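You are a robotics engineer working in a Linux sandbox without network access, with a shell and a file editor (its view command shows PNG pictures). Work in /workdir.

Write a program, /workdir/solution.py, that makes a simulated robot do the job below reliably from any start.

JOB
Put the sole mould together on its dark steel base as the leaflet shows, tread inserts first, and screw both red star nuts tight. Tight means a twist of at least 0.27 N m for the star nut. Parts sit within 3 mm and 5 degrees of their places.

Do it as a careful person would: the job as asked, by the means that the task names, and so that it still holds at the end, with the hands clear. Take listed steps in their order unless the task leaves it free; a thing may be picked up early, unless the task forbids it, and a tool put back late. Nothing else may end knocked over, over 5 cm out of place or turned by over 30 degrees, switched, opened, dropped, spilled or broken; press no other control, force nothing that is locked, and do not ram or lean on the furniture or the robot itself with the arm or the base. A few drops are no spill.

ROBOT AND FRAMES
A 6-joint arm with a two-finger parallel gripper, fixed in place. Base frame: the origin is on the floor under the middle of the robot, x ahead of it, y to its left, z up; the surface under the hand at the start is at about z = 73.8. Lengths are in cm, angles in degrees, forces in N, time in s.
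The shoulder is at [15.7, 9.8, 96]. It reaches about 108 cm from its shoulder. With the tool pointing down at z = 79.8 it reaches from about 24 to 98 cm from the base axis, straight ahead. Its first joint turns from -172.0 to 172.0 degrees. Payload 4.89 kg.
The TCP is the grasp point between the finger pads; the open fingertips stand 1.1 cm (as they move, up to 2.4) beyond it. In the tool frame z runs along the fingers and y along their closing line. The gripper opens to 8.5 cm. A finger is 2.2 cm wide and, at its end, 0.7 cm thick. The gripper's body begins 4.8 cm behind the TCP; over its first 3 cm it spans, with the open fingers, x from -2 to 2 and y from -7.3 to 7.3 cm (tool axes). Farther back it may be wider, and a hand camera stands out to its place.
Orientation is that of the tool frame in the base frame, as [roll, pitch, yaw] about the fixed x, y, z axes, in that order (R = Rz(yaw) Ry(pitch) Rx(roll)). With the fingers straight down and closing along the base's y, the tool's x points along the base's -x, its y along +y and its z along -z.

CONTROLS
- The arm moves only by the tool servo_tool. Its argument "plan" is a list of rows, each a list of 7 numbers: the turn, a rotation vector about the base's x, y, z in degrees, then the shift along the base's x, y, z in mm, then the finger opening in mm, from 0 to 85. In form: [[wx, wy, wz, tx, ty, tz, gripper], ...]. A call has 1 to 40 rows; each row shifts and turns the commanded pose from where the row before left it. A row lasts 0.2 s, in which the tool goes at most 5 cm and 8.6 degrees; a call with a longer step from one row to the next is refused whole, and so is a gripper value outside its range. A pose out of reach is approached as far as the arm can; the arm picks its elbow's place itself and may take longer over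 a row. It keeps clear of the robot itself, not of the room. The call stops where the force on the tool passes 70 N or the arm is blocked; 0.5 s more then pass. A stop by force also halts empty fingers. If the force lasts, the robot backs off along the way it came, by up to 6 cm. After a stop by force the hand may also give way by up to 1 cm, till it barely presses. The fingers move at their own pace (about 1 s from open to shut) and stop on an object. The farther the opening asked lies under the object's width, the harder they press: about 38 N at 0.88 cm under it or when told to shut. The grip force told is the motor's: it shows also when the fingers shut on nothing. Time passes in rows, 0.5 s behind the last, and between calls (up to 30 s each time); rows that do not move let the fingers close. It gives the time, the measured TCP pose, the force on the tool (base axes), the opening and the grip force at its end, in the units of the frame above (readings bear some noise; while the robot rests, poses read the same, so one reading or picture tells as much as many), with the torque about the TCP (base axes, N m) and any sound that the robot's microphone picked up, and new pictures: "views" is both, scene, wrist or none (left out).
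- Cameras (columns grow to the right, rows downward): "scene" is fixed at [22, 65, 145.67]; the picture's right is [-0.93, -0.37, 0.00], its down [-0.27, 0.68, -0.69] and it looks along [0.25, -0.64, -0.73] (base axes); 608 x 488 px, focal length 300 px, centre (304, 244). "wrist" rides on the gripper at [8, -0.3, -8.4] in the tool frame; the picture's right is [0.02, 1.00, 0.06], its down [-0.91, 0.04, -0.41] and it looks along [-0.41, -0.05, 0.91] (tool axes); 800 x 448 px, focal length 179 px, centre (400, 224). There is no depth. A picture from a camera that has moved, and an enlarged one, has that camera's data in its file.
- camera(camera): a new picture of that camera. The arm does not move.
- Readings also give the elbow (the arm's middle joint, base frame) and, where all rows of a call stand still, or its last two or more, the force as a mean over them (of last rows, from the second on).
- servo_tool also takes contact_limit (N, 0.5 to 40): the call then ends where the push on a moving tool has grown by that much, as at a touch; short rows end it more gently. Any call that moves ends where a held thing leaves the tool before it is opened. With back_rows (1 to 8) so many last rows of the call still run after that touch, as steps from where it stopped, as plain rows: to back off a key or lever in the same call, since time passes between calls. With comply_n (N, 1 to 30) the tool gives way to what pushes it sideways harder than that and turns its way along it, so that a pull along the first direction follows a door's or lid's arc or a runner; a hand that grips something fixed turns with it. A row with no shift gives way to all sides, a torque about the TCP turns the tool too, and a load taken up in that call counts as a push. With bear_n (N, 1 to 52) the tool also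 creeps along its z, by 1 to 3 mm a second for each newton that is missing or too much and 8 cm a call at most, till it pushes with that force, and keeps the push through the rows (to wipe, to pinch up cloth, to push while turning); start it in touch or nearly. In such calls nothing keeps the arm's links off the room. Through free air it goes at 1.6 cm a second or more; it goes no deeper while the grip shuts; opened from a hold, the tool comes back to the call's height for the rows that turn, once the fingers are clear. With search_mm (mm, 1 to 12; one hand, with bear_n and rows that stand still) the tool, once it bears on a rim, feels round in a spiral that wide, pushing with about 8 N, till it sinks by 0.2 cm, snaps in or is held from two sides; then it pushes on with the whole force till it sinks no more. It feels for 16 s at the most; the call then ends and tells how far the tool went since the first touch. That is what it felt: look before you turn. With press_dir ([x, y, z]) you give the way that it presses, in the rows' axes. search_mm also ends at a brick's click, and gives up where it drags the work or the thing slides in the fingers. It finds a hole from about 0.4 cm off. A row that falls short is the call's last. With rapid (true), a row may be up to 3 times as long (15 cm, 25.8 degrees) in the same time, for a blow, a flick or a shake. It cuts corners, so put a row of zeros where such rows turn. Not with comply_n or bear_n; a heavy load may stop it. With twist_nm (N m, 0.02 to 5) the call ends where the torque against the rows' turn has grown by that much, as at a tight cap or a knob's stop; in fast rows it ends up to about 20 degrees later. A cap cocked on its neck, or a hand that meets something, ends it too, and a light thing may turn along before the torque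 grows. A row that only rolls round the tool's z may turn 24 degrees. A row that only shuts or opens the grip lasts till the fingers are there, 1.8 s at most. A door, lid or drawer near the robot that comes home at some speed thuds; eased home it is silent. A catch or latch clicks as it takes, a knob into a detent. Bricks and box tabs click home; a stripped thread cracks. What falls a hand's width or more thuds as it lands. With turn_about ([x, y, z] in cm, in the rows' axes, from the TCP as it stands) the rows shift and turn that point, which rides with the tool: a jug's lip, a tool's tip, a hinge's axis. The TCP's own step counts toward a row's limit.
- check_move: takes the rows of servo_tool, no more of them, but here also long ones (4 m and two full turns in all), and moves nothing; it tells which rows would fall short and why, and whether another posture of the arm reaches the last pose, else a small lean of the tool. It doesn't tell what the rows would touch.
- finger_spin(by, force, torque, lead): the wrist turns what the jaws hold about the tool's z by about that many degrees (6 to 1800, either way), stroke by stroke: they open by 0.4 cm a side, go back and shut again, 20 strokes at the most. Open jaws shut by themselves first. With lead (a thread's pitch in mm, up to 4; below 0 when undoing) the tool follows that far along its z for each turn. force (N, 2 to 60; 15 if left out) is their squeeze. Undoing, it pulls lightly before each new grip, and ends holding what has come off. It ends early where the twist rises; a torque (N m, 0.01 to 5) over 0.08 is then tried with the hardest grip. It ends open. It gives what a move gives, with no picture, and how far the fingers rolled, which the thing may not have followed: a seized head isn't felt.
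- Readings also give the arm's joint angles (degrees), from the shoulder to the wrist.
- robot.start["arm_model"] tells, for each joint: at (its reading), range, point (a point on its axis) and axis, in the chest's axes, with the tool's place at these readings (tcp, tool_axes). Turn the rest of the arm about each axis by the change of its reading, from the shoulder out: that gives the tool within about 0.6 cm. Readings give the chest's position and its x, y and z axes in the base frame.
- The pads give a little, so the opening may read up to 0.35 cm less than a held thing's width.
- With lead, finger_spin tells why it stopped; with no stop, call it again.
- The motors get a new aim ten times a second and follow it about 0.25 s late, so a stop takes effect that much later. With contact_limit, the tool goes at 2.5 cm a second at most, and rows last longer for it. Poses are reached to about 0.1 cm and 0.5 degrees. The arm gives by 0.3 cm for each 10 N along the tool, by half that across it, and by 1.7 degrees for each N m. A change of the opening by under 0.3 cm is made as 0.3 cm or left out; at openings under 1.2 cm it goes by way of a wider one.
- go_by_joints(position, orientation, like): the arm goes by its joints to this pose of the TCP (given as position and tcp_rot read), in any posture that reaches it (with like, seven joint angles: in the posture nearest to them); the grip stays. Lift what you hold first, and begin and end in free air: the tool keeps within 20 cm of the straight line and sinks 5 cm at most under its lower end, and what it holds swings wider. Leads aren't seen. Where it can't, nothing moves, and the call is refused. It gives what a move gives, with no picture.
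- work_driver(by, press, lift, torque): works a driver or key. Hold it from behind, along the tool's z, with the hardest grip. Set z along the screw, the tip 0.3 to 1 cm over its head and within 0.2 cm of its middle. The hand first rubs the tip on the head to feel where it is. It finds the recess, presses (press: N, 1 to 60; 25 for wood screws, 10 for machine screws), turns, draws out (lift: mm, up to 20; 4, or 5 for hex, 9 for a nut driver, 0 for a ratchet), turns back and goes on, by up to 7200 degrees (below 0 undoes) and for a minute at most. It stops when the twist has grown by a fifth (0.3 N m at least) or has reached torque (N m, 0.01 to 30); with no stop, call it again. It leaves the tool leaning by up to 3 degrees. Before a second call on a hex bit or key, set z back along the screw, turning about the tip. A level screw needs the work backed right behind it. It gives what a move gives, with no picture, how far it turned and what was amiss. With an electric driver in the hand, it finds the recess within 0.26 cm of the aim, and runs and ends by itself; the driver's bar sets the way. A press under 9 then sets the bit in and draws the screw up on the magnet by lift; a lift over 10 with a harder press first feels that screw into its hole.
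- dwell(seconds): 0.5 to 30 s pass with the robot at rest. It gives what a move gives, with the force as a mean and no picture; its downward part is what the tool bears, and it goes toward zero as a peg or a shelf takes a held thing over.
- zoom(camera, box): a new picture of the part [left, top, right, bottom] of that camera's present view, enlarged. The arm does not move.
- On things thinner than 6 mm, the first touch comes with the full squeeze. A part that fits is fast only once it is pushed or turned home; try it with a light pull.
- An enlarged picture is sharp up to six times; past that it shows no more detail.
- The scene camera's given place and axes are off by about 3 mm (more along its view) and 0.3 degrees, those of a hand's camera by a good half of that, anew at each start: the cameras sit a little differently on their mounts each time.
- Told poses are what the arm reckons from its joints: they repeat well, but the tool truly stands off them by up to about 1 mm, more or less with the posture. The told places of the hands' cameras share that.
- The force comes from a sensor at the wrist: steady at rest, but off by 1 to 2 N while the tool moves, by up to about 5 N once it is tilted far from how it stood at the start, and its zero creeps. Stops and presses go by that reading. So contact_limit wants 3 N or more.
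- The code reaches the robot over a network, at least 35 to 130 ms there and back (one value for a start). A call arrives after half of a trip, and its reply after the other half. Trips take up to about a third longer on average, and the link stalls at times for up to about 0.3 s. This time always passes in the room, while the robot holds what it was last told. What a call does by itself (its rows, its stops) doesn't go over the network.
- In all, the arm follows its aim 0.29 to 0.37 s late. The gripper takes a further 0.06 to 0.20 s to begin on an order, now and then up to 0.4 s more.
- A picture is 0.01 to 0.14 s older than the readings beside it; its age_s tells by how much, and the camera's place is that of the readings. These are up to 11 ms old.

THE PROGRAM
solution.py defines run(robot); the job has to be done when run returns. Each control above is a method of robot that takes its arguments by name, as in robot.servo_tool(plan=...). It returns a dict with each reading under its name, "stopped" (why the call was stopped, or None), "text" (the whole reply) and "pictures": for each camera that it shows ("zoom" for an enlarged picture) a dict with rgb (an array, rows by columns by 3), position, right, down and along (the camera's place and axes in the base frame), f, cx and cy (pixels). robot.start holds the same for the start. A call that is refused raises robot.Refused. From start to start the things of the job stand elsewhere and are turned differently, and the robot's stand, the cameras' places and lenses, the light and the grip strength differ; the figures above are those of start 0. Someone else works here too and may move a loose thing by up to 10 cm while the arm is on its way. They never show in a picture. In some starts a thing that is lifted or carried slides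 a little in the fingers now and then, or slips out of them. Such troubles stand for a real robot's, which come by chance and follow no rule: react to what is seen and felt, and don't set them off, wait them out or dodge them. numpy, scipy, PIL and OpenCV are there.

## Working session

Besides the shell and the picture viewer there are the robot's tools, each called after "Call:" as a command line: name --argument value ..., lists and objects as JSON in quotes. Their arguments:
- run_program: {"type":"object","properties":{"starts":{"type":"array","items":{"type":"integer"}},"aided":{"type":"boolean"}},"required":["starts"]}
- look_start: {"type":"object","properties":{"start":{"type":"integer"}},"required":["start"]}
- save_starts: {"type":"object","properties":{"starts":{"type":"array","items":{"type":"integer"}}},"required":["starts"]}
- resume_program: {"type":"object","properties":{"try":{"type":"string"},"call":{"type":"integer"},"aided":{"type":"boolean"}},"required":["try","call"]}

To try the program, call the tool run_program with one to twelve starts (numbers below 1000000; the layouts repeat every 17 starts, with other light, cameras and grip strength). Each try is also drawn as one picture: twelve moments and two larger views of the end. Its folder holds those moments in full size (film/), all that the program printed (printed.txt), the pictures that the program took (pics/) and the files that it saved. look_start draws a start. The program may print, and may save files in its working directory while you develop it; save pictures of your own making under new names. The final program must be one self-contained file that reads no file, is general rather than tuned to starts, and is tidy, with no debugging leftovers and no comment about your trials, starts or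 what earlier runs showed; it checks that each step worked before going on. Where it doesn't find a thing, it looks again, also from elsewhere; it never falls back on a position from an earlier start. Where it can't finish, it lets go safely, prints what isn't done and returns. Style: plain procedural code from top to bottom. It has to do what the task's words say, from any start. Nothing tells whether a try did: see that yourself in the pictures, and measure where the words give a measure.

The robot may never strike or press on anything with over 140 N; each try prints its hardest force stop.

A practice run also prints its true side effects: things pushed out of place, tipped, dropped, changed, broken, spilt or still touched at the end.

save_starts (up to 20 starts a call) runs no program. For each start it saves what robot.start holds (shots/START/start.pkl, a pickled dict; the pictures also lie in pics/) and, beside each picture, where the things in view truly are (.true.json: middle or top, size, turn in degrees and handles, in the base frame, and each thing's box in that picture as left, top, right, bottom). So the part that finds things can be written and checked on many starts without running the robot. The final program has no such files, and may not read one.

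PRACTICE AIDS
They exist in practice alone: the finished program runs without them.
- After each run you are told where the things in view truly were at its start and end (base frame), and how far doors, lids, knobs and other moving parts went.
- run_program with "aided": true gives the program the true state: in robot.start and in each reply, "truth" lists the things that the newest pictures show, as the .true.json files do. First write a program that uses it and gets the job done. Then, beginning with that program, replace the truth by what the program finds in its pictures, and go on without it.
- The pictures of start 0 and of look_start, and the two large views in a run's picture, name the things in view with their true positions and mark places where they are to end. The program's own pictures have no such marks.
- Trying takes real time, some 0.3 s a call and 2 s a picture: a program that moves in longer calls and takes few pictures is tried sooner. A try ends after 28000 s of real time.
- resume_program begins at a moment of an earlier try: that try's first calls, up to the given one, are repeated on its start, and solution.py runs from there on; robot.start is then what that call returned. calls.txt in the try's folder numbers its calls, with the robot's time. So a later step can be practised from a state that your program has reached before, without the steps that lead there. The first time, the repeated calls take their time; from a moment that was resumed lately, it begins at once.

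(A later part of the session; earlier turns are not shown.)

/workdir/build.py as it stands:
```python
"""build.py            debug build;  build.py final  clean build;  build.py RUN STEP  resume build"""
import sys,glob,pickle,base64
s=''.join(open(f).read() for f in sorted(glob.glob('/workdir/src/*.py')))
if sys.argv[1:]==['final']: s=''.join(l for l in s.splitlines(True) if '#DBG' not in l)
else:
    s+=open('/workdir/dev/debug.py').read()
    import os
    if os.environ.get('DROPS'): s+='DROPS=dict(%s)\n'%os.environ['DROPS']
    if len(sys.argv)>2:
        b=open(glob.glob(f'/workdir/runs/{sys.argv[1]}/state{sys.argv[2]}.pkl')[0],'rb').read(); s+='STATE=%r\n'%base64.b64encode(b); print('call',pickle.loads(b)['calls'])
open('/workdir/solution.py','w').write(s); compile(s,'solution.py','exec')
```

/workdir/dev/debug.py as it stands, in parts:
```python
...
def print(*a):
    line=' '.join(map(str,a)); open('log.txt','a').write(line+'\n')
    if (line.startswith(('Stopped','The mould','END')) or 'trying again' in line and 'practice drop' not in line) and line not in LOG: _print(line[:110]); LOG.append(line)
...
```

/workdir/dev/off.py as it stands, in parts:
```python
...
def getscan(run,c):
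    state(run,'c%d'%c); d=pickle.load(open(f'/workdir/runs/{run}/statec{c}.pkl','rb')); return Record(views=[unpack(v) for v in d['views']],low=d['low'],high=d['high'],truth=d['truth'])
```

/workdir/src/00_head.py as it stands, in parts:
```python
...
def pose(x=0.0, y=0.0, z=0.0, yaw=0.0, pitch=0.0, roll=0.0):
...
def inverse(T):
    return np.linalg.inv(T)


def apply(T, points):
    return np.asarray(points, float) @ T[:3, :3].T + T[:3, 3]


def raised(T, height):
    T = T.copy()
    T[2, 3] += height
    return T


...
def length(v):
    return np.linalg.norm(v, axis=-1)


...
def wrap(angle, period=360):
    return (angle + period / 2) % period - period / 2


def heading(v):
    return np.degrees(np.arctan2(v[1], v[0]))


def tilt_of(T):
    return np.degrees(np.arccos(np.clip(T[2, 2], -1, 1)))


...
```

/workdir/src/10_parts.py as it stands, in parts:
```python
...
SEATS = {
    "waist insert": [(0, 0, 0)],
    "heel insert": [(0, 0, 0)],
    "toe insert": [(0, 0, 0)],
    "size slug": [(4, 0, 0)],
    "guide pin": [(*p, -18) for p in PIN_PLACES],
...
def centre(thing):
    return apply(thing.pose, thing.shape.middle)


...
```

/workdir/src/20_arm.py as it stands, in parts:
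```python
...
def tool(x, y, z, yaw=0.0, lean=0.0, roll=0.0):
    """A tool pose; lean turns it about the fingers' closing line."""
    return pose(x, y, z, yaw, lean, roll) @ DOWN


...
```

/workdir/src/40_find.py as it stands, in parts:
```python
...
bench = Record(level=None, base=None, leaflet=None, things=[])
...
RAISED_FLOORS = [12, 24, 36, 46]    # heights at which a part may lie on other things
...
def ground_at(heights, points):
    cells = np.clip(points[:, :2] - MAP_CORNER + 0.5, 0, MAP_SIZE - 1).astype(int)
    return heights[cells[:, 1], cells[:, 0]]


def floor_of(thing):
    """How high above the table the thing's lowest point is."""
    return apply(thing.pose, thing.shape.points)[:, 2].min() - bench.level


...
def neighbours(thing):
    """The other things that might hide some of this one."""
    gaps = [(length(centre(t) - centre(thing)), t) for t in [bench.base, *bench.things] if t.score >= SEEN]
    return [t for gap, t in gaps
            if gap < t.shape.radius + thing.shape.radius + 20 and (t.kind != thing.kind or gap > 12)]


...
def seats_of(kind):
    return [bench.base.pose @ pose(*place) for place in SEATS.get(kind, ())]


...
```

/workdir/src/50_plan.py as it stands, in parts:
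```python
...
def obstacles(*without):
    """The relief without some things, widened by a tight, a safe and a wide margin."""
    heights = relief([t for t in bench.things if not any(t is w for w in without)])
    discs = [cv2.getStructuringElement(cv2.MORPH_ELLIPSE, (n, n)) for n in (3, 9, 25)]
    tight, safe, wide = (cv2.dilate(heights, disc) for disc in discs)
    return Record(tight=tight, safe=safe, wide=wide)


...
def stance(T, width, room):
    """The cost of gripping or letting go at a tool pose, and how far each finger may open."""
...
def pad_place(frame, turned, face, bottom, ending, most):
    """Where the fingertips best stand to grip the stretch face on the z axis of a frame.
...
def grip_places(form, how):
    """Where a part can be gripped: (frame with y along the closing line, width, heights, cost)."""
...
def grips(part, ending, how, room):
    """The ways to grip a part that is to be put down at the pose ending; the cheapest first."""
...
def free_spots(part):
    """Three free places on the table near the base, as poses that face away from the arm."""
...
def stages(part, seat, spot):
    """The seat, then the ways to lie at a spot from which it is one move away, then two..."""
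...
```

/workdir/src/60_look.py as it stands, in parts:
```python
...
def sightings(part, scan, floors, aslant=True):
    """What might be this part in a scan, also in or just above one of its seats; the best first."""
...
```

```bash
cd /workdir && grep -A3 "inspect size slug 0\.[57]" runs/02[1-4]*/log.txt | cut -c1-200; echo; for f in runs/02[2-4]*/log.txt; do awk '/^size slug t/{s=1} /^(guide pin t|== step)/{s=0} s&&/after|examine|depth|trying/{print FILENAME": "substr($0,1,30) substr($0,length($0)>110?length($0)-20:31)}' $f | tail -3; done | cut -c6-170
```

```text
runs/021_start22/log.txt:  inspect size slug 0.77 [-0.1  -0.23  0.09]
runs/021_start22/log.txt-  inspect guide pin 0.78 [ 0.19  0.54 -0.45]
runs/021_start22/log.txt-  inspect guide pin 0.78 [-0.33  0.27 -0.23]
runs/021_start22/log.txt-  inspect guide pin 0.93 [-0.19 -0.25 -0.17]
--
runs/021_start26/log.txt:  inspect size slug 0.78 [-0.21 -0.27  0.3 ]
runs/021_start26/log.txt-  inspect guide pin 0.82 [ 0.11 -0.29  0.28]
runs/021_start26/log.txt-  inspect guide pin 0.79 [-0.08  0.24  0.38]
runs/021_start26/log.txt-  inspect guide pin 0.9 [-0.21  0.51  0.38]
--
runs/021_start28/log.txt:  inspect size slug 0.78 [-0.11 -0.2   0.62]
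runs/021_start28/log.txt-  inspect guide pin 0.76 [ 0.04 -0.31 -0.1 ]
runs/021_start28/log.txt-  inspect guide pin 0.8 [-0.3  -0.26  0.08]
runs/021_start28/log.txt-  inspect guide pin 0.86 [ 0.51 -0.45  0.07]
--
runs/023_start19/log.txt:  inspect size slug 0.78 [ 0.47  0.39 -0.01]
runs/023_start19/log.txt-  inspect guide pin 0.9 [-0.14  0.47 -0.29]
runs/023_start19/log.txt-  inspect guide pin 0.91 [ 0.12  0.32 -0.13]
runs/023_start19/log.txt-  inspect guide pin 0.93 [-0.17  0.39 -0.24]
--
runs/023_start20/log.txt:  inspect size slug 0.55 [-0.67  0.38 -0.43]
runs/023_start20/log.txt-  inspect guide pin 0.8 [ 0.2   0.61 -0.51]
runs/023_start20/log.txt-  inspect guide pin 0.81 [-0.03  0.22 -0.37]
runs/023_start20/log.txt-  inspect guide pin 0.91 [ 0.26 -0.23 -0.5 ]
--
runs/023_start20/log.txt:  inspect size slug 0.58 [ 0.61  0.24 -1.2 ]
runs/023_start20/log.txt-  inspect guide pin 0.95 [-0.26  0.39  0.35]
runs/023_start20/log.txt-  inspect guide pin 0.81 [-0.49  0.49  0.35]
runs/023_start20/log.txt-  inspect guide pin 0.97 [-0.15  0.6   0.43]

022_start27/log.txt: size slug t 344.2 calls 190 at-0.     0.  ] depth 9
022_start27/log.txt:   after 1.0 [-0.79 -0.02 -0.  ] [0.   0.   0.02]
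022_start27/log.txt:   examine [(99, 3, 23.7), (99, 1, 23.2), (93, 4, 24.5)]
022_start29/log.txt: size slug t 268.4 calls 142 at-0.     0.  ] depth 9
022_start29/log.txt:   after 1.0 [-0.07  0.24 -0.  ] [-0.    0.   -0.19]
022_start29/log.txt:   examine [(100, 0, 24.0), (98, 3, 23.2), (88, 0, 24.2)]
022_start30/log.txt: size slug t 276.3 calls 157 at 0.     0.  ] depth 9
022_start30/log.txt:   after 1.0 [-0.17 -0.35  0.  ] [ 0.   -0.    0.05]
022_start30/log.txt:   examine [(100, 3, 24.0), (100, 4, 23.8), (96, 4, 25.2)]
022_start31/log.txt: size slug t 421.8 calls 236 at-0.     0.  ] depth 9
022_start31/log.txt:   after 0.95 [ 0.2  -0.02  0.  ] [-0.   -0.    0.13]
022_start31/log.txt:   examine [(95, 0, 24.0), (93, 1, 23.9), (91, 2, 24.8)]
022_start33/log.txt: size slug t 295.6 calls 150 at 0.22  -0.61] depth 9
022_start33/log.txt:   after 1.0 [-0.63 -0.05  0.  ] [-0.   -0.    0.17]
022_start33/log.txt:   examine [(100, 1, 23.9), (100, 3, 23.4), (92, 5, 24.5)]
023_start19/log.txt: size slug t 457.9 calls 246 at0.      0.  ] depth 9
023_start19/log.txt:   after 1.0 [-0.32  0.07 -0.  ] [ 0.    0.   -0.02]
023_start19/log.txt:   examine [(100, 0, 23.9), (100, 0, 23.9), (85, 5, 25.5)]
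023_start20/log.txt:   examine [(92, 31, 14.6), (72, 0, 24.0), (59, 0, 27.8)]
023_start20/log.txt: size slug: there is no room to grip it; trying again
023_start20/log.txt:   examine [(75, 0, 24.0), (62, 1, 25.1), (48, 0, 32.0)]
023_start26/log.txt: size slug t 345.6 calls 182 at 0.     0.  ] depth 9
023_start26/log.txt:   after 0.95 [ 0.15 -0.15  0.  ] [-0.   -0.    0.02]
023_start26/log.txt:   examine [(99, 0, 24.1), (97, 0, 24.1), (92, 3, 24.9)]
023_start28/log.txt: size slug t 646.5 calls 326 at 0.    -0.  ] depth 9
023_start28/log.txt:   after 0.95 [-0.57 -0.41  0.  ] [ 0.   -0.    0.07]
023_start28/log.txt:   examine [(100, 0, 23.9), (99, 0, 24.1), (89, 4, 24.3)]
023_start30/log.txt: size slug t 394.5 calls 215 at 0.     0.  ] depth 9
023_start30/log.txt:   after 1.0 [-0.42  0.22  0.  ] [-0.   -0.    0.05]
023_start30/log.txt:   examine [(100, 0, 23.9), (100, 0, 24.1), (91, 1, 24.6)]
024_start34/log.txt: size slug t 435.3 calls 213 at-0.    -0.  ] depth 9
024_start34/log.txt:   after 1.0 [-0.77 -0.89 -0.  ] [-0.   -0.   -0.02]
024_start34/log.txt:   examine [(100, 0, 23.8), (98, 0, 24.1), (87, 2, 25.1)]
024_start35/log.txt:   examine [(59, 3, 24.5)]
024_start35/log.txt:   examine [(34, 16, -0.5)]
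024_start35/log.txt:   examine [(74, 17, 13.5), (40, 156, 13.4)]
024_start38/log.txt: size slug: there is no room to grip it; trying again
024_start38/log.txt:   examine [(89, 94, -1.5), (70, 88, -1.0), (45, 89, 0.8)]
024_start38/log.txt: size slug: there is no room to grip it; trying again
024_start40/log.txt: size slug t 1669.8 calls 771 a-0.    -0.  ] depth 9
024_start40/log.txt:   after 1.0 [-0.21  0.11 -0.  ] [0.   0.   0.02]
024_start40/log.txt:   examine [(99, 0, 24.3), (98, 0, 24.2), (80, 0, 27.6)]
024_start42/log.txt: size slug t 216.1 calls 121 at-0.    -0.  ] depth 9
024_start42/log.txt:   after 0.98 [-0.85 -0.68  0.  ] [-0.   -0.    0.04]
024_start42/log.txt:   examine [(100, 0, 24.1), (99, 0, 23.9), (94, 1, 25.3)]
```

```bash
cd /workdir && DROPS="wall=.3,plate=.4,pin=.3,bush=.6,collar=.5,nut=.4,insert=.5,slug=.9" python build.py && df -h . | tail -1 && du -sh runs
```

```text
/dev/vda        252G  9.7G   72G  12% /
8.2G	runs
```

Call:
run_program --starts '[35,38,42,49,33,31]' --aided true

```text
start 35: the program ran to its end; ended at 2227 s after 964 calls; force stops 0; side effects: none; picture: runs/025_start35/film.png
truly, at the start (base frame, cm): toe tread insert middle [63.2, 42.6, 74.3], turned -3.0 degrees; waist tread insert middle [34.8, 1.1, 74.3], turned -81.0 degrees; heel tread insert middle [34.9, -6.0, 74.3], turned -172.0 degrees; copper size slug middle [41.7, 34.7, 74.5], turned -145.0 degrees; green dotted mould wall middle [62.6, -40.3, 74.5], turned -97.0 degrees; orange dotted mould wall middle [64.6, 19.7, 74.5], turned -89.0 degrees; mould top plate middle [39.5, -32.0, 75.0], turned -4.0 degrees; guide pin middle [70.4, 29.8, 76.7], turned -178.0 degrees; guide pin middle [70.6, 24.8, 76.7], turned -178.0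 degrees; vent pin middle [58.2, 22.7, 74.8], turned 54.0 degrees; sprue bush middle [55.4, 17.7, 75.4], turned 127.0 degrees; clamp collar middle [70.2, -10.8, 74.3], turned 156.0 degrees; guide pin middle [78.1, -33.9, 76.7], turned -178.0 degrees; guide pin middle [78.4, -38.9, 76.7], turned -178.0 degrees; vent pin middle [74.7, -33.2, 74.8], turned 119.0 degrees; clamp collar middle [79.1, 31.9, 74.3], turned -63.0 degrees
truly, at the end (base frame, cm): copper size slug middle [44.2, 21.1, 74.5], turned -10.0 degrees; green dotted mould wall middle [54.8, -10.4, 76.9], turned -87.0 degrees; orange dotted mould wall middle [60.5, -10.2, 76.9], turned -87.0 degrees; mould top plate middle [57.6, -10.3, 78.8], turned -88.0 degrees; guide pin middle [52.9, -3.5, 76.9], turned -105.0 degrees; guide pin middle [61.7, -3.2, 76.9], turned 167.0 degrees; vent pin middle [57.4, -5.1, 78.6], turned -37.0 degrees; sprue bush middle [57.6, -10.3, 79.5], turned -149.0 degrees; guide pin middle [62.3, -17.2, 76.9], turned 160.0 degrees; guide pin middle [53.5, -17.5, 76.9], turned -178.0 degrees; vent pin middle [57.8, -15.5, 78.6], turned 49.0 degrees; clamp collar middle [58.1, -21.4, 78.9], turned -110.0 degrees; star nut middle [58.1, -21.4, 80.4], turned 150.0 degrees; star nut middle [57.1, 0.8, 80.4], turned -47.0 degrees; mould leaflet middle [87.7, -8.3, 87.1], turned -91.0 degrees
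size slug: it is no longer where it was; trying again
Stopped FAILED size slug the size slug could not be put in its seat calls 344
guide pin: it could not be lifted; trying again
green wall: it could not be lifted; trying again
green wall: the arm was stopped on its way: stopped in row 3: the held thing left the tool; the commanded pose
sprue bush: it could not be lifted; trying again
The mould is assembled and both star nuts are tight.
END calls 964 real 2051 cpu 334 MB 272

start 38: the program ran to its end; ended at 1724 s after 789 calls; force stops 0; side effects: none; picture: runs/025_start38/film.png
truly, at the start (base frame, cm): toe tread insert middle [48.3, 1.2, 74.5], turned 52.0 degrees; waist tread insert middle [79.0, 39.2, 74.5], turned -7.0 degrees; heel tread insert middle [71.0, 35.1, 74.5], turned -5.0 degrees; copper size slug middle [58.1, -33.0, 74.7], turned 99.0 degrees; green dotted mould wall middle [72.1, -19.8, 74.8], turned -88.0 degrees; orange dotted mould wall middle [43.9, 9.9, 74.8], turned -5.0 degrees; mould top plate middle [38.2, -46.0, 75.3], turned -61.0 degrees; guide pin middle [78.6, 25.5, 77.0], turned 173.0 degrees; guide pin middle [78.0, 20.5, 77.0], turned 173.0 degrees; vent pin middle [73.3, 21.9, 75.1], turned -1.0 degrees; sprue bush middle [56.8, 29.5, 75.7], turned -158.0 degrees; guide pin middle [76.1, -38.7, 77.0], turned 173.0 degrees; guide pin middle [75.6, -43.6, 77.0], turned 173.0 degrees; vent pin middle [70.2, -21.4, 76.5], turned 76.0 degrees; clamp collar middle [67.0, 15.1, 74.5], turned 134.0 degrees; star nut middle [52.4, 16.9, 75.1], turned -103.0 degrees
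truly, at the end (base frame, cm): green dotted mould wall middle [56.7, -11.8, 77.2], turned -97.0 degrees; orange dotted mould wall middle [62.5, -12.5, 77.2], turned -97.0 degrees; mould top plate middle [59.6, -12.1, 79.1], turned -97.0 degrees; guide pin middle [56.0, -4.6, 77.2], turned 143.0 degrees; guide pin middle [64.8, -5.7, 77.2], turned 139.0 degrees; vent pin middle [60.2, -6.9, 78.9], turned -84.0 degrees; sprue bush middle [59.6, -12.0, 79.8], turned 140.0 degrees; guide pin middle [63.1, -19.6, 77.2], turned 162.0 degrees; guide pin middle [54.4, -18.5, 77.2], turned -173.0 degrees; vent pin middle [59.0, -17.2, 78.9], turned -40.0 degrees; clamp collar middle [58.2, -23.0, 79.1], turned 52.0 degrees; star nut middle [60.9, -1.0, 80.6], turned 102.0 degrees; star nut middle [58.3, -23.1, 80.6], turned -14.0 degrees; mould leaflet middle [90.8, -15.7, 87.4], turned -97.0 degrees
star nut: the arm was stopped on its way: stopped in row 9: the held thing left the tool; the commanded pose i
The mould is assembled and both star nuts are tight.
END calls 789 real 1866 cpu 156 MB 273

start 42: the program ran to its end; ended at 1869 s after 753 calls; force stops 0; side effects: none; picture: runs/025_start42/film.png
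truly, at the start (base frame, cm): toe tread insert middle [46.7, -4.9, 74.3], turned -5.0 degrees; waist tread insert middle [63.8, 55.0, 74.3], turned -9.0 degrees; heel tread insert middle [39.4, 22.6, 74.3], turned -9.0 degrees; copper size slug middle [86.4, -25.9, 74.5], turned 167.0 degrees; green dotted mould wall middle [55.0, -14.6, 74.5], turned 18.0 degrees; orange dotted mould wall middle [63.7, 38.4, 74.5], turned -84.0 degrees; mould top plate middle [50.2, -38.2, 75.0], turned -94.0 degrees; guide pin middle [68.5, 45.3, 76.7], turned -177.0 degrees; guide pin middle [68.8, 40.3, 76.7], turned -177.0 degrees; vent pin middle [74.2, 32.7, 74.8], turned 8.0 degrees; sprue bush middle [46.3, 49.4, 75.4], turned 2.0 degrees; clamp collar middle [46.6, 44.5, 74.3], turned 64.0 degrees; guide pin middle [76.4, -18.4, 76.7], turned -177.0 degrees; guide pin middle [76.7, -23.4, 76.7], turned -177.0 degrees; clamp collar middle [45.9, 8.7, 74.3], turned -22.0 degrees; star nut middle [34.4, 9.2, 74.9], turned -14.0 degrees
truly, at the end (base frame, cm): heel tread insert middle [55.5, 10.5, 76.7], turned -87.0 degrees; green dotted mould wall middle [52.9, 5.0, 76.9], turned -87.0 degrees; orange dotted mould wall middle [58.7, 5.4, 76.9], turned -88.0 degrees; mould top plate middle [55.9, 5.1, 78.8], turned -88.0 degrees; guide pin middle [51.1, 12.0, 76.9], turned 81.0 degrees; guide pin middle [59.9, 12.4, 76.9], turned 172.0 degrees; vent pin middle [63.1, 13.8, 74.5], turned -104.0 degrees; sprue bush middle [55.9, 5.2, 79.5], turned -54.0 degrees; clamp collar middle [56.4, -6.0, 78.9], turned 4.0 degrees; guide pin middle [60.6, -1.6, 76.9], turned -166.0 degrees; guide pin middle [51.8, -2.0, 76.9], turned -165.0 degrees; vent pin middle [56.0, 0.0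, 78.6], turned -152.0 degrees; clamp collar middle [55.3, 16.2, 78.8], turned -20.0 degrees; star nut middle [56.3, -5.9, 80.4], turned 172.0 degrees; star nut middle [55.3, 16.3, 80.3], turned 66.0 degrees; mould leaflet middle [87.3, 6.5, 87.1], turned -89.0 degrees
guide pin: it could not be lifted; trying again
vent pin: there is no room to grip it; trying again
Stopped FAILED vent pin the vent pin could not be put in its seat calls 541
The mould is assembled and both star nuts are tight.
END calls 753 real 1960 cpu 499 MB 271

start 49: the program ran to its end; ended at 2965 s after 929 calls; force stops 0; side effects: none; picture: runs/025_start49/film.png
truly, at the start (base frame, cm): toe tread insert middle [68.6, 36.1, 74.8], turned -152.0 degrees; waist tread insert middle [79.4, 45.1, 74.8], turned 164.0 degrees; heel tread insert middle [91.3, -38.8, 74.8], turned 58.0 degrees; copper size slug middle [54.6, -17.3, 75.0], turned -173.0 degrees; green dotted mould wall middle [75.2, 15.9, 75.0], turned -74.0 degrees; orange dotted mould wall middle [77.4, -41.5, 75.0], turned -88.0 degrees; mould top plate middle [56.6, -48.3, 75.5], turned -54.0 degrees; guide pin middle [83.0, 30.9, 77.2], turned 177.0 degrees; guide pin middle [82.8, 25.9, 77.2], turned 177.0 degrees; sprue bush middle [71.1, 30.4, 75.9], turned -9.0 degrees; clamp collar middle [77.5, -17.5, 74.8], turned -137.0 degrees; vent pin middle [62.9, -26.3, 75.3], turned 150.0 degrees; clamp collar middle [75.1, -6.2, 74.8], turned -33.0 degrees; star nut middle [60.8, 15.5, 75.4], turned 17.0 degrees; star nut middle [89.2, 22.2, 75.4], turned 28.0 degrees
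truly, at the end (base frame, cm): 
orange wall: it is no longer where it was; trying again
Stopped: the orange wall could not be put in its seat. Not done: orange wall, green wall, top plate, vent pin,
END calls 929 real 3649 cpu 1913 MB 288

start 33: the program ran to its end; ended at 1940 s after 832 calls; force stops 0; side effects: none; picture: runs/025_start33/film.png
truly, at the start (base frame, cm): toe tread insert middle [43.0, 47.9, 73.9], turned 58.0 degrees; waist tread insert middle [67.0, -4.1, 73.9], turned -135.0 degrees; heel tread insert middle [57.4, 46.6, 73.9], turned 59.0 degrees; green dotted mould wall middle [54.6, 34.3, 74.1], turned 3.0 degrees; orange dotted mould wall middle [66.2, -33.5, 74.1], turned -91.0 degrees; mould top plate middle [45.5, -42.9, 74.6], turned -157.0 degrees; guide pin middle [70.9, 35.0, 76.3], turned 179.0 degrees; guide pin middle [70.8, 30.0, 76.3], turned 179.0 degrees; vent pin middle [71.4, 7.8, 74.4], turned 154.0 degrees; sprue bush middle [45.2, 19.2, 75.0], turned -95.0 degrees; clamp collar middle [44.6, 1.2, 73.9], turned 29.0 degrees; guide pin middle [75.0, -29.0, 76.3], turned 179.0 degrees; guide pin middle [74.9, -34.0, 76.3], turned 179.0 degrees; vent pin middle [71.2, -20.3, 74.4], turned 164.0 degrees; clamp collar middle [46.7, -22.1, 73.9], turned 63.0 degrees; star nut middle [81.6, 41.7, 74.5], turned -87.0 degrees
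truly, at the end (base frame, cm): green dotted mould wall middle [53.0, -4.3, 76.5], turned -90.0 degrees; orange dotted mould wall middle [58.7, -4.3, 76.5], turned -91.0 degrees; mould top plate middle [55.7, -4.3, 78.4], turned 89.0 degrees; guide pin middle [51.5, 2.8, 76.5], turned 145.0 degrees; guide pin middle [60.3, 2.7, 76.5], turned 106.0 degrees; vent pin middle [55.8, 1.0, 78.2], turned 112.0 degrees; sprue bush middle [55.7, -4.2, 79.1], turned -123.0 degrees; guide pin middle [60.1, -11.3, 76.5], turned 149.0 degrees; guide pin middle [51.3, -11.2, 76.5], turned 179.0 degrees; vent pin middle [55.6, -9.4, 78.2], turned 57.0 degrees; clamp collar middle [55.7, -15.4, 78.5], turned 80.0 degrees; star nut middle [56.0, 6.8, 80.0], turned 14.0 degrees; star nut middle [55.7, -15.4, 80.0], turned 30.0 degrees; mould leaflet middle [84.2, -2.3, 86.7], turned -91.0 degrees
heel insert: it is no longer where it was; trying again
sprue bush: the fingers met something on the way down; trying again
The mould is assembled and both star nuts are tight.
END calls 832 real 1875 cpu 338 MB 275

start 31: the program ran to its end; ended at 1806 s after 797 calls; force stops 0; side effects: none; picture: runs/025_start31/film.png
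truly, at the start (base frame, cm): toe tread insert middle [64.9, 42.1, 74.3], turned 88.0 degrees; waist tread insert middle [85.8, 28.3, 74.3], turned -13.0 degrees; heel tread insert middle [72.9, 1.3, 74.3], turned 137.0 degrees; copper size slug middle [43.1, 28.3, 74.5], turned 57.0 degrees; green dotted mould wall middle [41.9, 3.1, 74.6], turned -34.0 degrees; orange dotted mould wall middle [72.7, -43.2, 74.6], turned -111.0 degrees; mould top plate middle [45.5, -20.7, 75.1], turned -4.0 degrees; guide pin middle [73.2, 40.2, 76.8], turned -178.0 degrees; guide pin middle [73.4, 35.2, 76.8], turned -178.0 degrees; vent pin middle [49.1, 8.4, 74.9], turned 81.0 degrees; sprue bush middle [63.9, 36.5, 75.5], turned -3.0 degrees; clamp collar middle [64.6, 21.6, 74.3], turned 46.0 degrees; guide pin middle [80.7, -23.6, 76.8], turned -178.0 degrees; guide pin middle [80.9, -28.6, 76.8], turned -178.0 degrees; clamp collar middle [69.4, 10.1, 74.3], turned 22.0 degrees; star nut middle [75.7, 14.9, 74.9], turned -102.0 degrees
truly, at the end (base frame, cm): green dotted mould wall middle [57.4, 0.1, 77.0], turned -88.0 degrees; orange dotted mould wall middle [63.2, 0.3, 77.0], turned -88.0 degrees; mould top plate middle [60.2, 0.2, 78.9], turned -88.0 degrees; guide pin middle [55.6, 7.0, 77.0], turned 151.0 degrees; guide pin middle [64.4, 7.4, 77.0], turned 150.0 degrees; vent pin middle [60.0, 5.3, 78.7], turned -56.0 degrees; sprue bush middle [60.2, 0.2, 79.6], turned -30.0 degrees; clamp collar middle [60.8, -10.9, 78.9], turned 60.0 degrees; guide pin middle [65.0, -6.6, 77.0], turned -167.0 degrees; guide pin middle [56.2, -6.9, 77.0], turned -121.0 degrees; vent pin middle [60.5, -5.0, 78.7], turned -20.0 degrees; star nut middle [59.8, 11.3, 80.4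], turned -13.0 degrees; star nut middle [60.7, -10.9, 80.4], turned -8.0 degrees; mould leaflet middle [91.6, 1.4, 87.2], turned -88.0 degrees
toe insert: it could not be lifted; trying again
The mould is assembled and both star nuts are tight.
END calls 797 real 1888 cpu 249 MB 271
```

```bash
cd /workdir && cat lg.sh; awk '/^size slug t/{s=1} /FAILED/{s=0} s' runs/025_start35/log.txt | grep -v "scan c\|at pick\|lifted\|over" | sed 's/  */ /g' | cut -c1-190 | head -90
```

```text
#!/bin/bash
# lg.sh RUN FROM_PATTERN NLINES [WIDTH]
sed -n "/$2/,\$p" runs/$1/log.txt | grep -v "at pick\|  lifted\|set down\|practice drop\|^world" | sed 's/; trying again//; s/stopped in row/row/; s/: the force on the tool//; s/  */ /g; s/\[ /[/g; s/ \]/]/g; s/ gaps . . / /; s/ depth.*//; s/ t [0-9.]* calls/ @/; s/^ scan \(c[0-9]*\).*/ \1/; s/; the commanded.*//' | python3 -c "
import sys,re
out=''
for l in sys.stdin:
    l=re.sub(r'\[[^\]]*\]',lambda m:re.sub(r'-?\d+\.\d*',lambda n:'%g'%(round(float(n[0]),1 if abs(float(n[0]))<20 else 0)+0),m[0]).replace(',',''),l)[:${4:-150}].rstrip()
    out+=l+('' if re.match(r' c\d+$',l) else '\n')
print('\n'.join(out.split('\n')[:$3]))"
size slug t 286.1 calls 150 at [417.21 347.29 744.79] tilt 0 cost 5.1 pick [417.21 347.29 767.56 29.8 -0. 0. ] gaps 6 6 put [ 575.91 -107.46 791.57 -27.47 -0. -0. ] depth 9
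 close look 1.0 [-0.22 -0.23 -0.05] [ 0. -0. -0.08]
 gripped 15.9 of 16.0 54.9 [-0.7, 0.3, 0.0]
 DROP 15 of 19
 !! stopped 162 practice drop
 set down False 6.1 [ 576.6 -107.6 839. ] 312.8 162
size slug: the arm was stopped on its way: practice drop; trying again
 examine [(83, 93, -0.7), (75, 89, -0.4), (48, 0, -0.0)]
size slug t 342.1 calls 177 at [422.52 14.64 745.81] tilt 93 cost 22.3 pick [ 412.75 -1.16 762.32 -121.71 53. 0. ] gaps 6 6 put [425.06 215.83 762.6 -16.24 -39.64 -0.16] depth 0
 close look 0.93 [-0.24 0.23 -0.01] [ 0.95 0.34 -0.08]
 gripped 15.9 of 16.0 61.7 [-0.5, 0.0, 0.5]
 hold 0.98 [0.43 0.03 0.01] [ 0. 0.95 -0. ] 15.9
 down [425.8 215.7] 0.1 [1.0, -0.1, 3.3] [0.0, 0.24, -0.06] None 374.0
 after 0.96 [-1.03 0.75 -0. ] [-0. -0. -0.39]
size slug t 377.6 calls 193 at [440.67 211.67 744.8 ] tilt 0 cost 5.1 pick [440.67 211.67 767.57 10.64 -0. 0. ] gaps 6 6 put [ 575.91 -107.46 791.57 -27.47 0. -0. ] depth 9
 close look 0.9 [ 0.35 -0.41 -0.14] [-177.48 29.98 -0. ]
size slug: it is no longer where it was; trying again
size slug t 382.5 calls 196 at [441.02 211.26 744.66] tilt 180 cost 19.9 pick [428.17 207.77 765.65 15.18 -37. -0. ] gaps 6 6 put [448.52 230.76 759.55 71.03 53. -0. ] depth 0
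 close look 0.96 [-0.32 -0.25 -0.2 ] [ 0. -0. 0.22]
 gripped 15.9 of 16.0 56.5 [0.4, -0.3, 0.7]
 hold 0.98 [-0.09 0. -0.22] [ 0. 2.03 -0. ] 15.9
 down [448. 229.1] 0.5 [0.0, -0.1, 4.3] [0.09, -0.04, -0.09] None 411.4
 after 0.58 [-0.75 0.36 0. ] [-0. 0. -0.37]
 examine [(85, 89, 0.1), (84, 89, 0.1), (82, 92, -0.3)]
 examine [(84, 92, 0.1), (84, 92, 0.3), (83, 92, 0.5)]
size slug t 433.8 calls 220 at [437.65 212.42 746.59] tilt 92 cost 21.8 pick [443.19 230.18 763.06 64.52 52.84 -6.11] gaps 6 6 put [424.73 207.61 762.65 11.03 -39.45 -0. ] depth 0
 close look 0.95 [ 0.48 0.06 -0.34] [-1.4 -1.23 0.99]
 gripped 15.9 of 16.0 57.8 [-0.2, 0.4, 1.3]
 hold 0.98 [ 0.32 0.01 -0.03] [ 0. 1.09 -0. ] 15.9
 down [424.2 208.2] -0.2 [0.7, 0.5, 3.7] [-0.1, 0.16, -0.02] None 468.3
 after 0.97 [-1.67 0.7 -0. ] [ 0. -0. -0.3]
size slug t 472.4 calls 235 at [440.02 211.62 744.8 ] tilt 0 cost 5.6 pick [440.02 211.62 767.57 10.73 0. 0. ] gaps 6 6 put [ 575.91 -107.46 791.57 -27.47 0. -0. ] depth 9
 close look 0.92 [ 0.49 -0.02 -0.13] [-17.04 179.19 0. ]
size slug: it is no longer where it was; trying again
size slug t 477.3 calls 238 at [440.51 211.6 744.67] tilt 180 cost 19.9 pick [427.66 208.12 765.66 15.14 -37. 0. ] gaps 6 6 put [448.52 230.76 759.55 71.03 53. -0. ] depth 0
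 close look 0.94 [-0.41 -0.04 -0.18] [ 0. -0. 0.25]
 gripped 15.7 of 16.0 56.3 [0.6, 0.1, 1.0]
 hold 1.0 [-0.44 0.05 -0.29] [ 0. 2.16 -0. ] 15.7
 down [447.8 229.4] 0.1 [-0.3, 0.2, 4.6] [0.08, 0.02, -0.07] None 506.6
 after 0.95 [-0.11 -0.1 -0. ] [-0. 0. -0.66]
 examine [(85, 92, -0.9), (82, 94, -0.9), (82, 88, -1.0)]
size slug t 518.0 calls 259 at [441.79 211.11 745.54] tilt 92 cost 4.2 pick [440.51 211.55 768.27 70.67 -0. -3.39] gaps 6 6 put [441.49 210.32 769. 71.03 -1.6 0. ] depth 0
 close look 0.99 [ 0.39 0.56 -0.73] [ 0.11 -0.23 0.19]
 gripped 15.7 of 16.0 63.1 [-0.1, -0.4, 0.3]
 hold 1.0 [-0.44 -0.06 0.33] [-0. 0.36 -0.01] 15.7
 down [440.3 209.1] -0.2 [0.0, -0.3, 1.7] [0.02, 0.04, 0.01] None 549.8
 after 0.88 [-1.6 -0.98 -0. ] [-0. 0. 0.11]
 examine [(83, 92, 0.0), (67, 92, -0.1), (55, 90, -0.8)]
size slug t 560.8 calls 279 at [439.81 209.67 746.52] tilt 92 cost 21.5 pick [446.07 227.16 763.03 70.29 53. 0. ] gaps 6 6 put [424.82 207.58 762.74 11.18 -39.18 -0.01] depth 0
 close look 0.9 [ 0.37 -0.14 -1.06] [ 2.7 -2.14 0.53]
 gripped 15.7 of 16.0 58.6 [-0.1, 0.4, 2.5]
 hold 0.98 [-0.11 -0.01 -0.23] [ 0.01 1.56 -0.01] 15.7
 down [424.8 207.6] 0.2 [0.8, -0.2, 3.1] [0.03, 0.16, 0.0] None 589.9
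 after 0.97 [-1.56 -0.55 -0. ] [-0. -0. -0.23]
size slug t 593.3 calls 295 at [440.13 210.37 744.8 ] tilt 0 cost 5.6 pick [440.13 210.37 767.57 10.8 -0. 0. ] gaps 6 6 put [ 575.91 -107.46 791.57 -27.47 0. -0. ] depth 9
 close look 0.91 [ 0.36 0.28 -0.14] [-17.38 179.16 0. ]
size slug: it is no longer where it was; trying again
size slug t 598.0 calls 298 at [440.49 210.65 744.66] tilt 180 cost 19.9 pick [427.65 207.14 765.64 15.28 -37. -0. ] gaps 6 6 put [448.52 230.76 759.55 71.03 53. -0. ] depth 0
 close look 0.97 [-0.75 -0.31 -0.25] [ 0. -0. 0.29]
 gripped 15.9 of 16.0 57.0 [0.3, -0.1, 2.0]
 hold 1.0 [-0.07 0.04 -0.05] [-0. 2.13 0. ] 15.9
 down [448.2 229.1] 0.3 [-0.2, -0.6, 4.4] [0.16, 0.02, -0.11] None 631.3
 after 0.92 [ 1.94 -1.19 -0. ] [-0. 0. -0.65]
 examine [(83, 89, 0.4), (82, 89, 0.4), (80, 93, 0.0)]
 examine [(84, 90, 0.4), (74, 89, 0.1), (42, 0, 0.0)]
size slug t 653.9 calls 326 at [443.47 209.61 746.76] tilt 90 cost 21.3 pick [449.72 227.11 763.26 70.34 53. 0. ] gaps 6 6 put [425.79 207.14 763.52 13.33 -36.51 0.02] depth 0
 close look 0.95 [ 0.6 0.37 -0.41] [-3.78 0.13 -0.13]
 gripped 15.9 of 16.0 55.1 [0.8, 0.2, 1.7]
 hold 0.98 [0.52 0.06 0.23] [-0. 4.29 0. ] 15.9
 down [425.5 206.9] 0.3 [0.9, 0.7, 2.6] [-0.06, 0.21, -0.06] None 685.3
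 after 0.96 [ 0.09 -0.19 -0. ] [ 0. -0. -0.3]
```

```bash
cd /workdir && ./lg.sh 025_start42 "^vent pin t" 28; echo; ./lg.sh 025_start49 "orange wall t" 50
```

```text
vent pin @ 476 at [742 326 753] tilt 0 cost 3.7 pick [742 326 771 15 0 0] put [556 102 809 -72 0 0]
 close look 0.99 [0.1 0.2 0.1] [0 0 0.1]
 gripped 14.1 of 13.9 61.3 [0.1 0.2 0.9]
 DROP 8 of 15
 c497 c501 examine [(89 92 0.6) (87 88 0.4) (87 88 0.5)]
vent pin: there is no room to grip it
 c505 examine [(88 87 0.1) (86 92 0.4) (83 91 0.4)]
vent pin: there is no room to grip it
 c509 examine [(88 87 0) (88 87 0.1) (87 87 0.1)]
vent pin: there is no room to grip it
 c513 examine [(89 88 0.1) (88 92 0.1) (87 88 0.1)]
vent pin: there is no room to grip it
 c517 examine [(87 88 0.2) (86 88 0.2) (86 88 0.2)]
vent pin: there is no room to grip it
 c521 examine [(87 90 0.8) (87 87 0.3) (85 87 0.3)]
vent pin: there is no room to grip it
 c525 examine [(86 92 0.4) (86 89 0.4) (84 89 0.4)]
vent pin: there is no room to grip it
 c529 examine [(88 88 0.2) (87 92 0.4) (86 92 0.4)]
vent pin: there is no room to grip it
 c533 examine [(88 90 0.6) (87 88 0.3) (86 88 0.4)]
vent pin: there is no room to grip it
 c537 examine [(87 87 -0.2) (87 87 -0.2) (84 91 0.4)]
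vent pin: there is no room to grip it
 c541 examine [(87 89 0.2) (86 92 0.3) (85 89 0.3)]
vent pin: there is no room to grip it
Stopped FAILED vent pin the vent pin could not be put in its seat calls 541
== step 12 calls 541 real 1400 cpu 481 MB 271

orange wall @ 306 at [783 -412 749] tilt 0 cost 5.9 pick [785 -400 770 -88 0 0] put [706 -65 794 -93 0 0]
 close look 0.89 [-0.3 -0.6 -0.1] [0 0 0]
 gripped 33.6 of 32.9 91.0 [-1 0.5 1.6]
 DROP 9 of 14
 c327 c331 examine [(66 0 8.5) (63 2 7.6) (63 2 7.6)]
 c335 examine [(77 0 0) (64 0 0) (59 2 8.1)]
orange wall @ 335 at [778 -186 750] tilt 0 cost 9.4 pick [773 -198 770 75 0 0] put [706 -65 794 -93 0 0]
 close look 0.34 [0 0 0] [0 0 0]
orange wall: it is no longer where it was
 c343 c347 examine [(65 2 8.2) (65 2 8) (65 2 8)]
 c351 examine [(64 2 8.1) (64 2 8.1) (64 2 8.1)]
 c355 c376 c397 c418orange wall @ 418 at [778 -186 759] tilt 2 cost 10.0 pick [771 -204 781 75 10 0] put [706 -59 796 -92 10 2.2]
 close look 0.6 [-0.7 0.5 -0.7] [0.8 2 0]
 gripped 28.8 of 32.9 89.1 [-0.2 -0.3 2.9]
 hold 0.36 [-0.9 -0.1 6.1] [0.1 4.6 -1.1] 28.8
 over [706 -57] [-0.3 0 36] [0 -0.1 -0.2] drop 5.1 [-0.7 0.4 -2.3] 950.3
 down [707 -58] -0.2 [-0.6 0.5 -2] [0 -0.1 0] None 954.3
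 after 0.54 [2.5 -0.5 0] [0 0 0.2]
 c443 examine [(50 8 25) (50 9 25) (50 9 25)]
 c447 examine [(50 9 25) (50 9 25) (50 9 25)]
 c451 c455 examine [(49 9 25) (49 9 25) (49 9 25)]
 c459 examine [(50 9 25) (50 9 25) (50 9 25)]
 c463 examine [(62 11 -0.6) (55 11 16.2) (54 24 11)]
 c467 c471 examine [(69 0 32) (68 0 -0.8) (67 0 52)]
 c475 examine [(53 0 28) (52 10 24) (51 10 5.1)]
 c496 c517 c538orange wall @ 538 at [706 -80 782] tilt 0 cost 6.1 pick [709 -67 802 -93 0 0] put [706 -65 794 -93 0 0]
 close look 0.43 [0 0 0] [0 0 0]
orange wall: it is no longer where it was
 c546 c550 examine [(51 8 25) (50 9 25) (50 9 25)]
 c554 examine [(50 8 25) (50 9 24) (50 26 6)]
 c558 examine [(51 9 23) (50 0 32) (49 0 36)]
 c562 c566 examine [(65 0 28) (65 0 -0.5) (65 0 52)]
 c570 examine [(68 25 -1.5) (50 9 25) (50 9 25)]
 c574 examine [(58 9 6.7) (51 9 3.9) (43 24 12.7)]
 c595 c599 examine [(51 8 25) (49 9 25) (49 9 25)]
 c620 c641collar @ 641 at [777 -175 747] tilt 0 cost 3.9 pick [777 -175 768 -30 0 0] put [498 -251 767 -45 0 0]
 close look 0.92 [0.1 0 0.1] [0 0 -0.1]
 gripped 26.9 of 27.9 88.6 [-0.4 0.3 3.3]
 DROP 11 of 14
 c658 examine [(50 9 25) (49 9 25) (49 9 25)]
 c662 c666 examine [(51 9 25) (51 9 25) (51 9 25)]
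 c670 examine [(51 9 24) (50 9 24) (50 9 24)]
 c674 examine [(47 0 32) (46 0 28) (44 0 36)]
 c678 c682 examine [(68 0 28) (67 0 -0.5) (67 1 -0.5)]
 c686 examine [(50 9 25) (50 9 25) (50 9 25)]
 c690 examine [(49 0 24) (49 9 25) (48 0 28)]
 c711 c732 c753orange wall @ 753 at [706 -80 778] tilt 0 cost 6.4 pick [709 -68 800 -93 0 0] put [706 -65 796 -93 0 0]
 close look 0.39 [0 0 0] [0 0 0]
orange wall: it is no longer where it was
 c761 c765 examine [(50 9 18.5) (49 9 25) (49 9 25)]
```

```bash
cd /workdir/dev && cat vc.py; python vc.py 025_start42:505:vent 025_start49:335:orange 025_start49:447:orange
```

```text
from off import *
# vc.py run:call:kind[:mm]  crops round the true place of the nearest such thing
ims=[]
for a in sys.argv[1:]:
    run,c,kind,*mm=a.split(':'); sc=getscan(run,int(c)); t=min([t for t in sc.truth if kind in t['name']],key=lambda t:length(np.array(t['centre'][:2])*10-(sc.low+sc.high)/2)); p=np.array(t['centre'])*10
    print(a,p,apply(inverse(bench.base.pose),p),t['tilt'])
    for v in sc.views[:2]: ims.append(crop(v,[],p,int(v.f/length(lens(v)[:3,3]-p)*int((mm+[60])[0])),300))
save('t',tile(ims,4))
025_start42:505:vent [631. 138. 745.] [-83.98  76.9  -17.55] 90
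025_start49:335:orange [ 786. -185.  759.] [100.55 124.87  -7.63] 180
025_start49:447:orange [696. -80. 782.] [ 0.01 29.92 15.37] 171
```

View /workdir/pics/t.png

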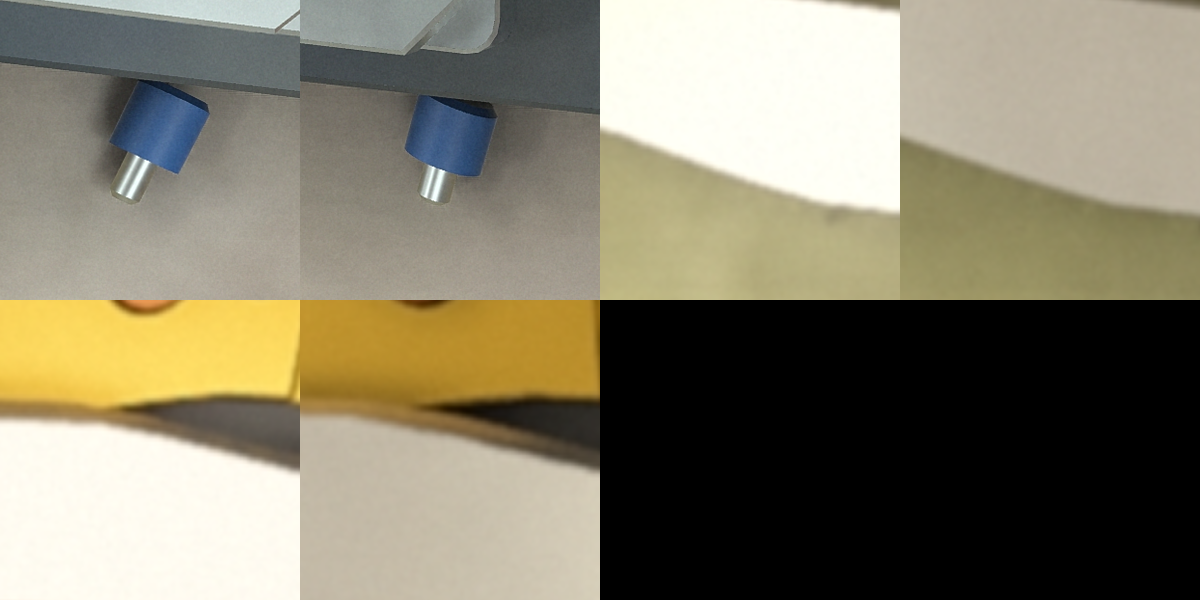

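```bash
cd /workdir/dev && cat > t40.py <<'E'
from off import *
run,c,kind=sys.argv[1].split(':'); kind=[k for k in SEATS if kind in k][0]
sc=getscan(run,int(c)); P=min([t for t in bench.things if t.kind==kind and not t.placed],key=lambda t:length(centre(t)[:2]-(sc.low+sc.high)/2))
F=sightings(P,sc,[0]+RAISED_FLOORS,True); P.pose,P.score=F[0].pose,F[0].score
print('in base',apply(inverse(bench.base.pose),centre(P)),'axis',P.pose[:3,2]@bench.base.pose[:3,:3],floor_of(P),P.score)
for t in neighbours(P): print(t.kind,apply(inverse(bench.base.pose),centre(t)))
seat=seats_of(kind)[0]; spot=next(free_spots(P)); room=obstacles(P)
for target in stages(P,seat,spot):
    ending=raised(target.poses[0],-target.floor); W=grips(P,ending,target.how,room)
    print('target tilt',round(tilt_of(target.poses[0])),'depth',target.how.depth,'ways',len(W),'stance ok',sum(stance(w.pick,w.width,room)[0]<np.inf for w in W))
    print(sorted({(round(wrap(heading(w.pick[:,1])-heading(bench.base.pose[:,0]),180)),round(w.width)) for w in W}))
E
python t40.py 025_start42:505:vent
```

```text
in base [-84.65  72.24 -16.68] axis [-0.29 -0.95  0.05] 0.051044690227513456 0.8807843137254903
base [  0.   0. -12.]
top plate [ 0.  0. 18.]
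orange wall [-2.57 37.03  7.  ]
target tilt 0 depth 8 ways 12 stance ok 0
[(-17, 14)]
target tilt 0 depth 0 ways 24 stance ok 0
[(-17, 14)]
target tilt 90 depth 0 ways 64 stance ok 0
[(-17, 14)]
target tilt 180 depth 0 ways 0 stance ok 0
[]
```

```bash
cd /workdir/dev && cat >> t40.py <<'E'
if len(sys.argv)>2:
  target=[t for t in stages(P,seat,spot) if round(tilt_of(t.poses[0]))==90][0]; ending=raised(target.poses[0],-target.floor)
  for place,width,face,cost in grip_places(P.shape,target.how):
    for spin in range(0,360,15):
        frame=P.pose@pose(yaw=spin)@place; slope=np.degrees(np.arcsin(frame[2,1]))
        if abs(slope)<8 and cost!=6:
            beside = apply(frame, [(0, -width / 2 - 5, 0), (0, width / 2 + 5, 0)])
            print(cost,spin,round(width),round(slope),(ending@place)[2,1].round(2),ground_at(room.tight,beside)-bench.level,apply(inverse(bench.base.pose),beside)[:,1], pad_place(frame,pose(yaw=heading(frame[:,1])-90)@tool(0,0,0),face,bench.level,ending@place,3))
E
python t40.py 025_start42:505:vent 1 | tail -22
```

```text
in base [-84.65  72.24 -16.68] axis [-0.29 -0.95  0.05] 0.051044690227513456 0.8807843137254903
base [  0.   0. -12.]
top plate [ 0.  0. 18.]
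orange wall [-2.57 37.03  7.  ]
target tilt 0 depth 8 ways 12 stance ok 0
[(-17, 14)]
target tilt 0 depth 0 ways 24 stance ok 0
[(-17, 14)]
target tilt 90 depth 0 ways 64 stance ok 0
[(-17, 14)]
target tilt 180 depth 0 ways 0 stance ok 0
[]
0 0 14 0 0.0 [-0. -0.] [89.12 82.09] (np.float64(2.7527027027027025), array([626.8 , 138.33, 744.84]), np.float64(0.0))
0 180 14 0 0.0 [-0. -0.] [82.09 89.12] (np.float64(2.7527027027027025), array([626.8 , 138.33, 744.84]), np.float64(0.0))
8 0 22 -3 0.0 [24.01 -0.  ] [59.25 91.32] (np.float64(7.417073170731707), array([629.42, 137.35, 743.68]), np.float64(0.0))
8 180 22 -3 0.0 [24.01 -0.  ] [63.13 87.79] (np.float64(7.417073170731707), array([629.57, 137.94, 743.69]), np.float64(0.0))
8 195 22 3 0.0 [24.01 -0.  ] [62.98 87.93] (np.float64(7.417073170731707), array([629.56, 137.93, 743.61]), np.float64(0.0))
8 345 22 3 0.0 [24.01 -0.  ] [59.23 91.33] (np.float64(7.417073170731707), array([629.42, 137.36, 743.61]), np.float64(0.0))
9 0 21 -2 0.0 [24.01 -0.  ] [61.06 88.56] (np.float64(7.417073170731707), array([628.97, 136.75, 743.69]), np.float64(0.0))
9 180 21 -3 0.0 [-0. -0.] [68.12 82.67] (np.float64(7.417073170731707), array([629.47, 138.68, 743.71]), np.float64(0.0))
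7 0 17 -1 0.0 [24.01 -0.  ] [66.21 83.89] (np.float64(7.417073170731707), array([629.24, 136.22, 743.67]), np.float64(0.0))
7 180 17 -2 0.0 [-0. -0.] [74.49 77.3 ] (np.float64(7.417073170731707), array([629.95, 139.01, 743.69]), np.float64(0.0))
```

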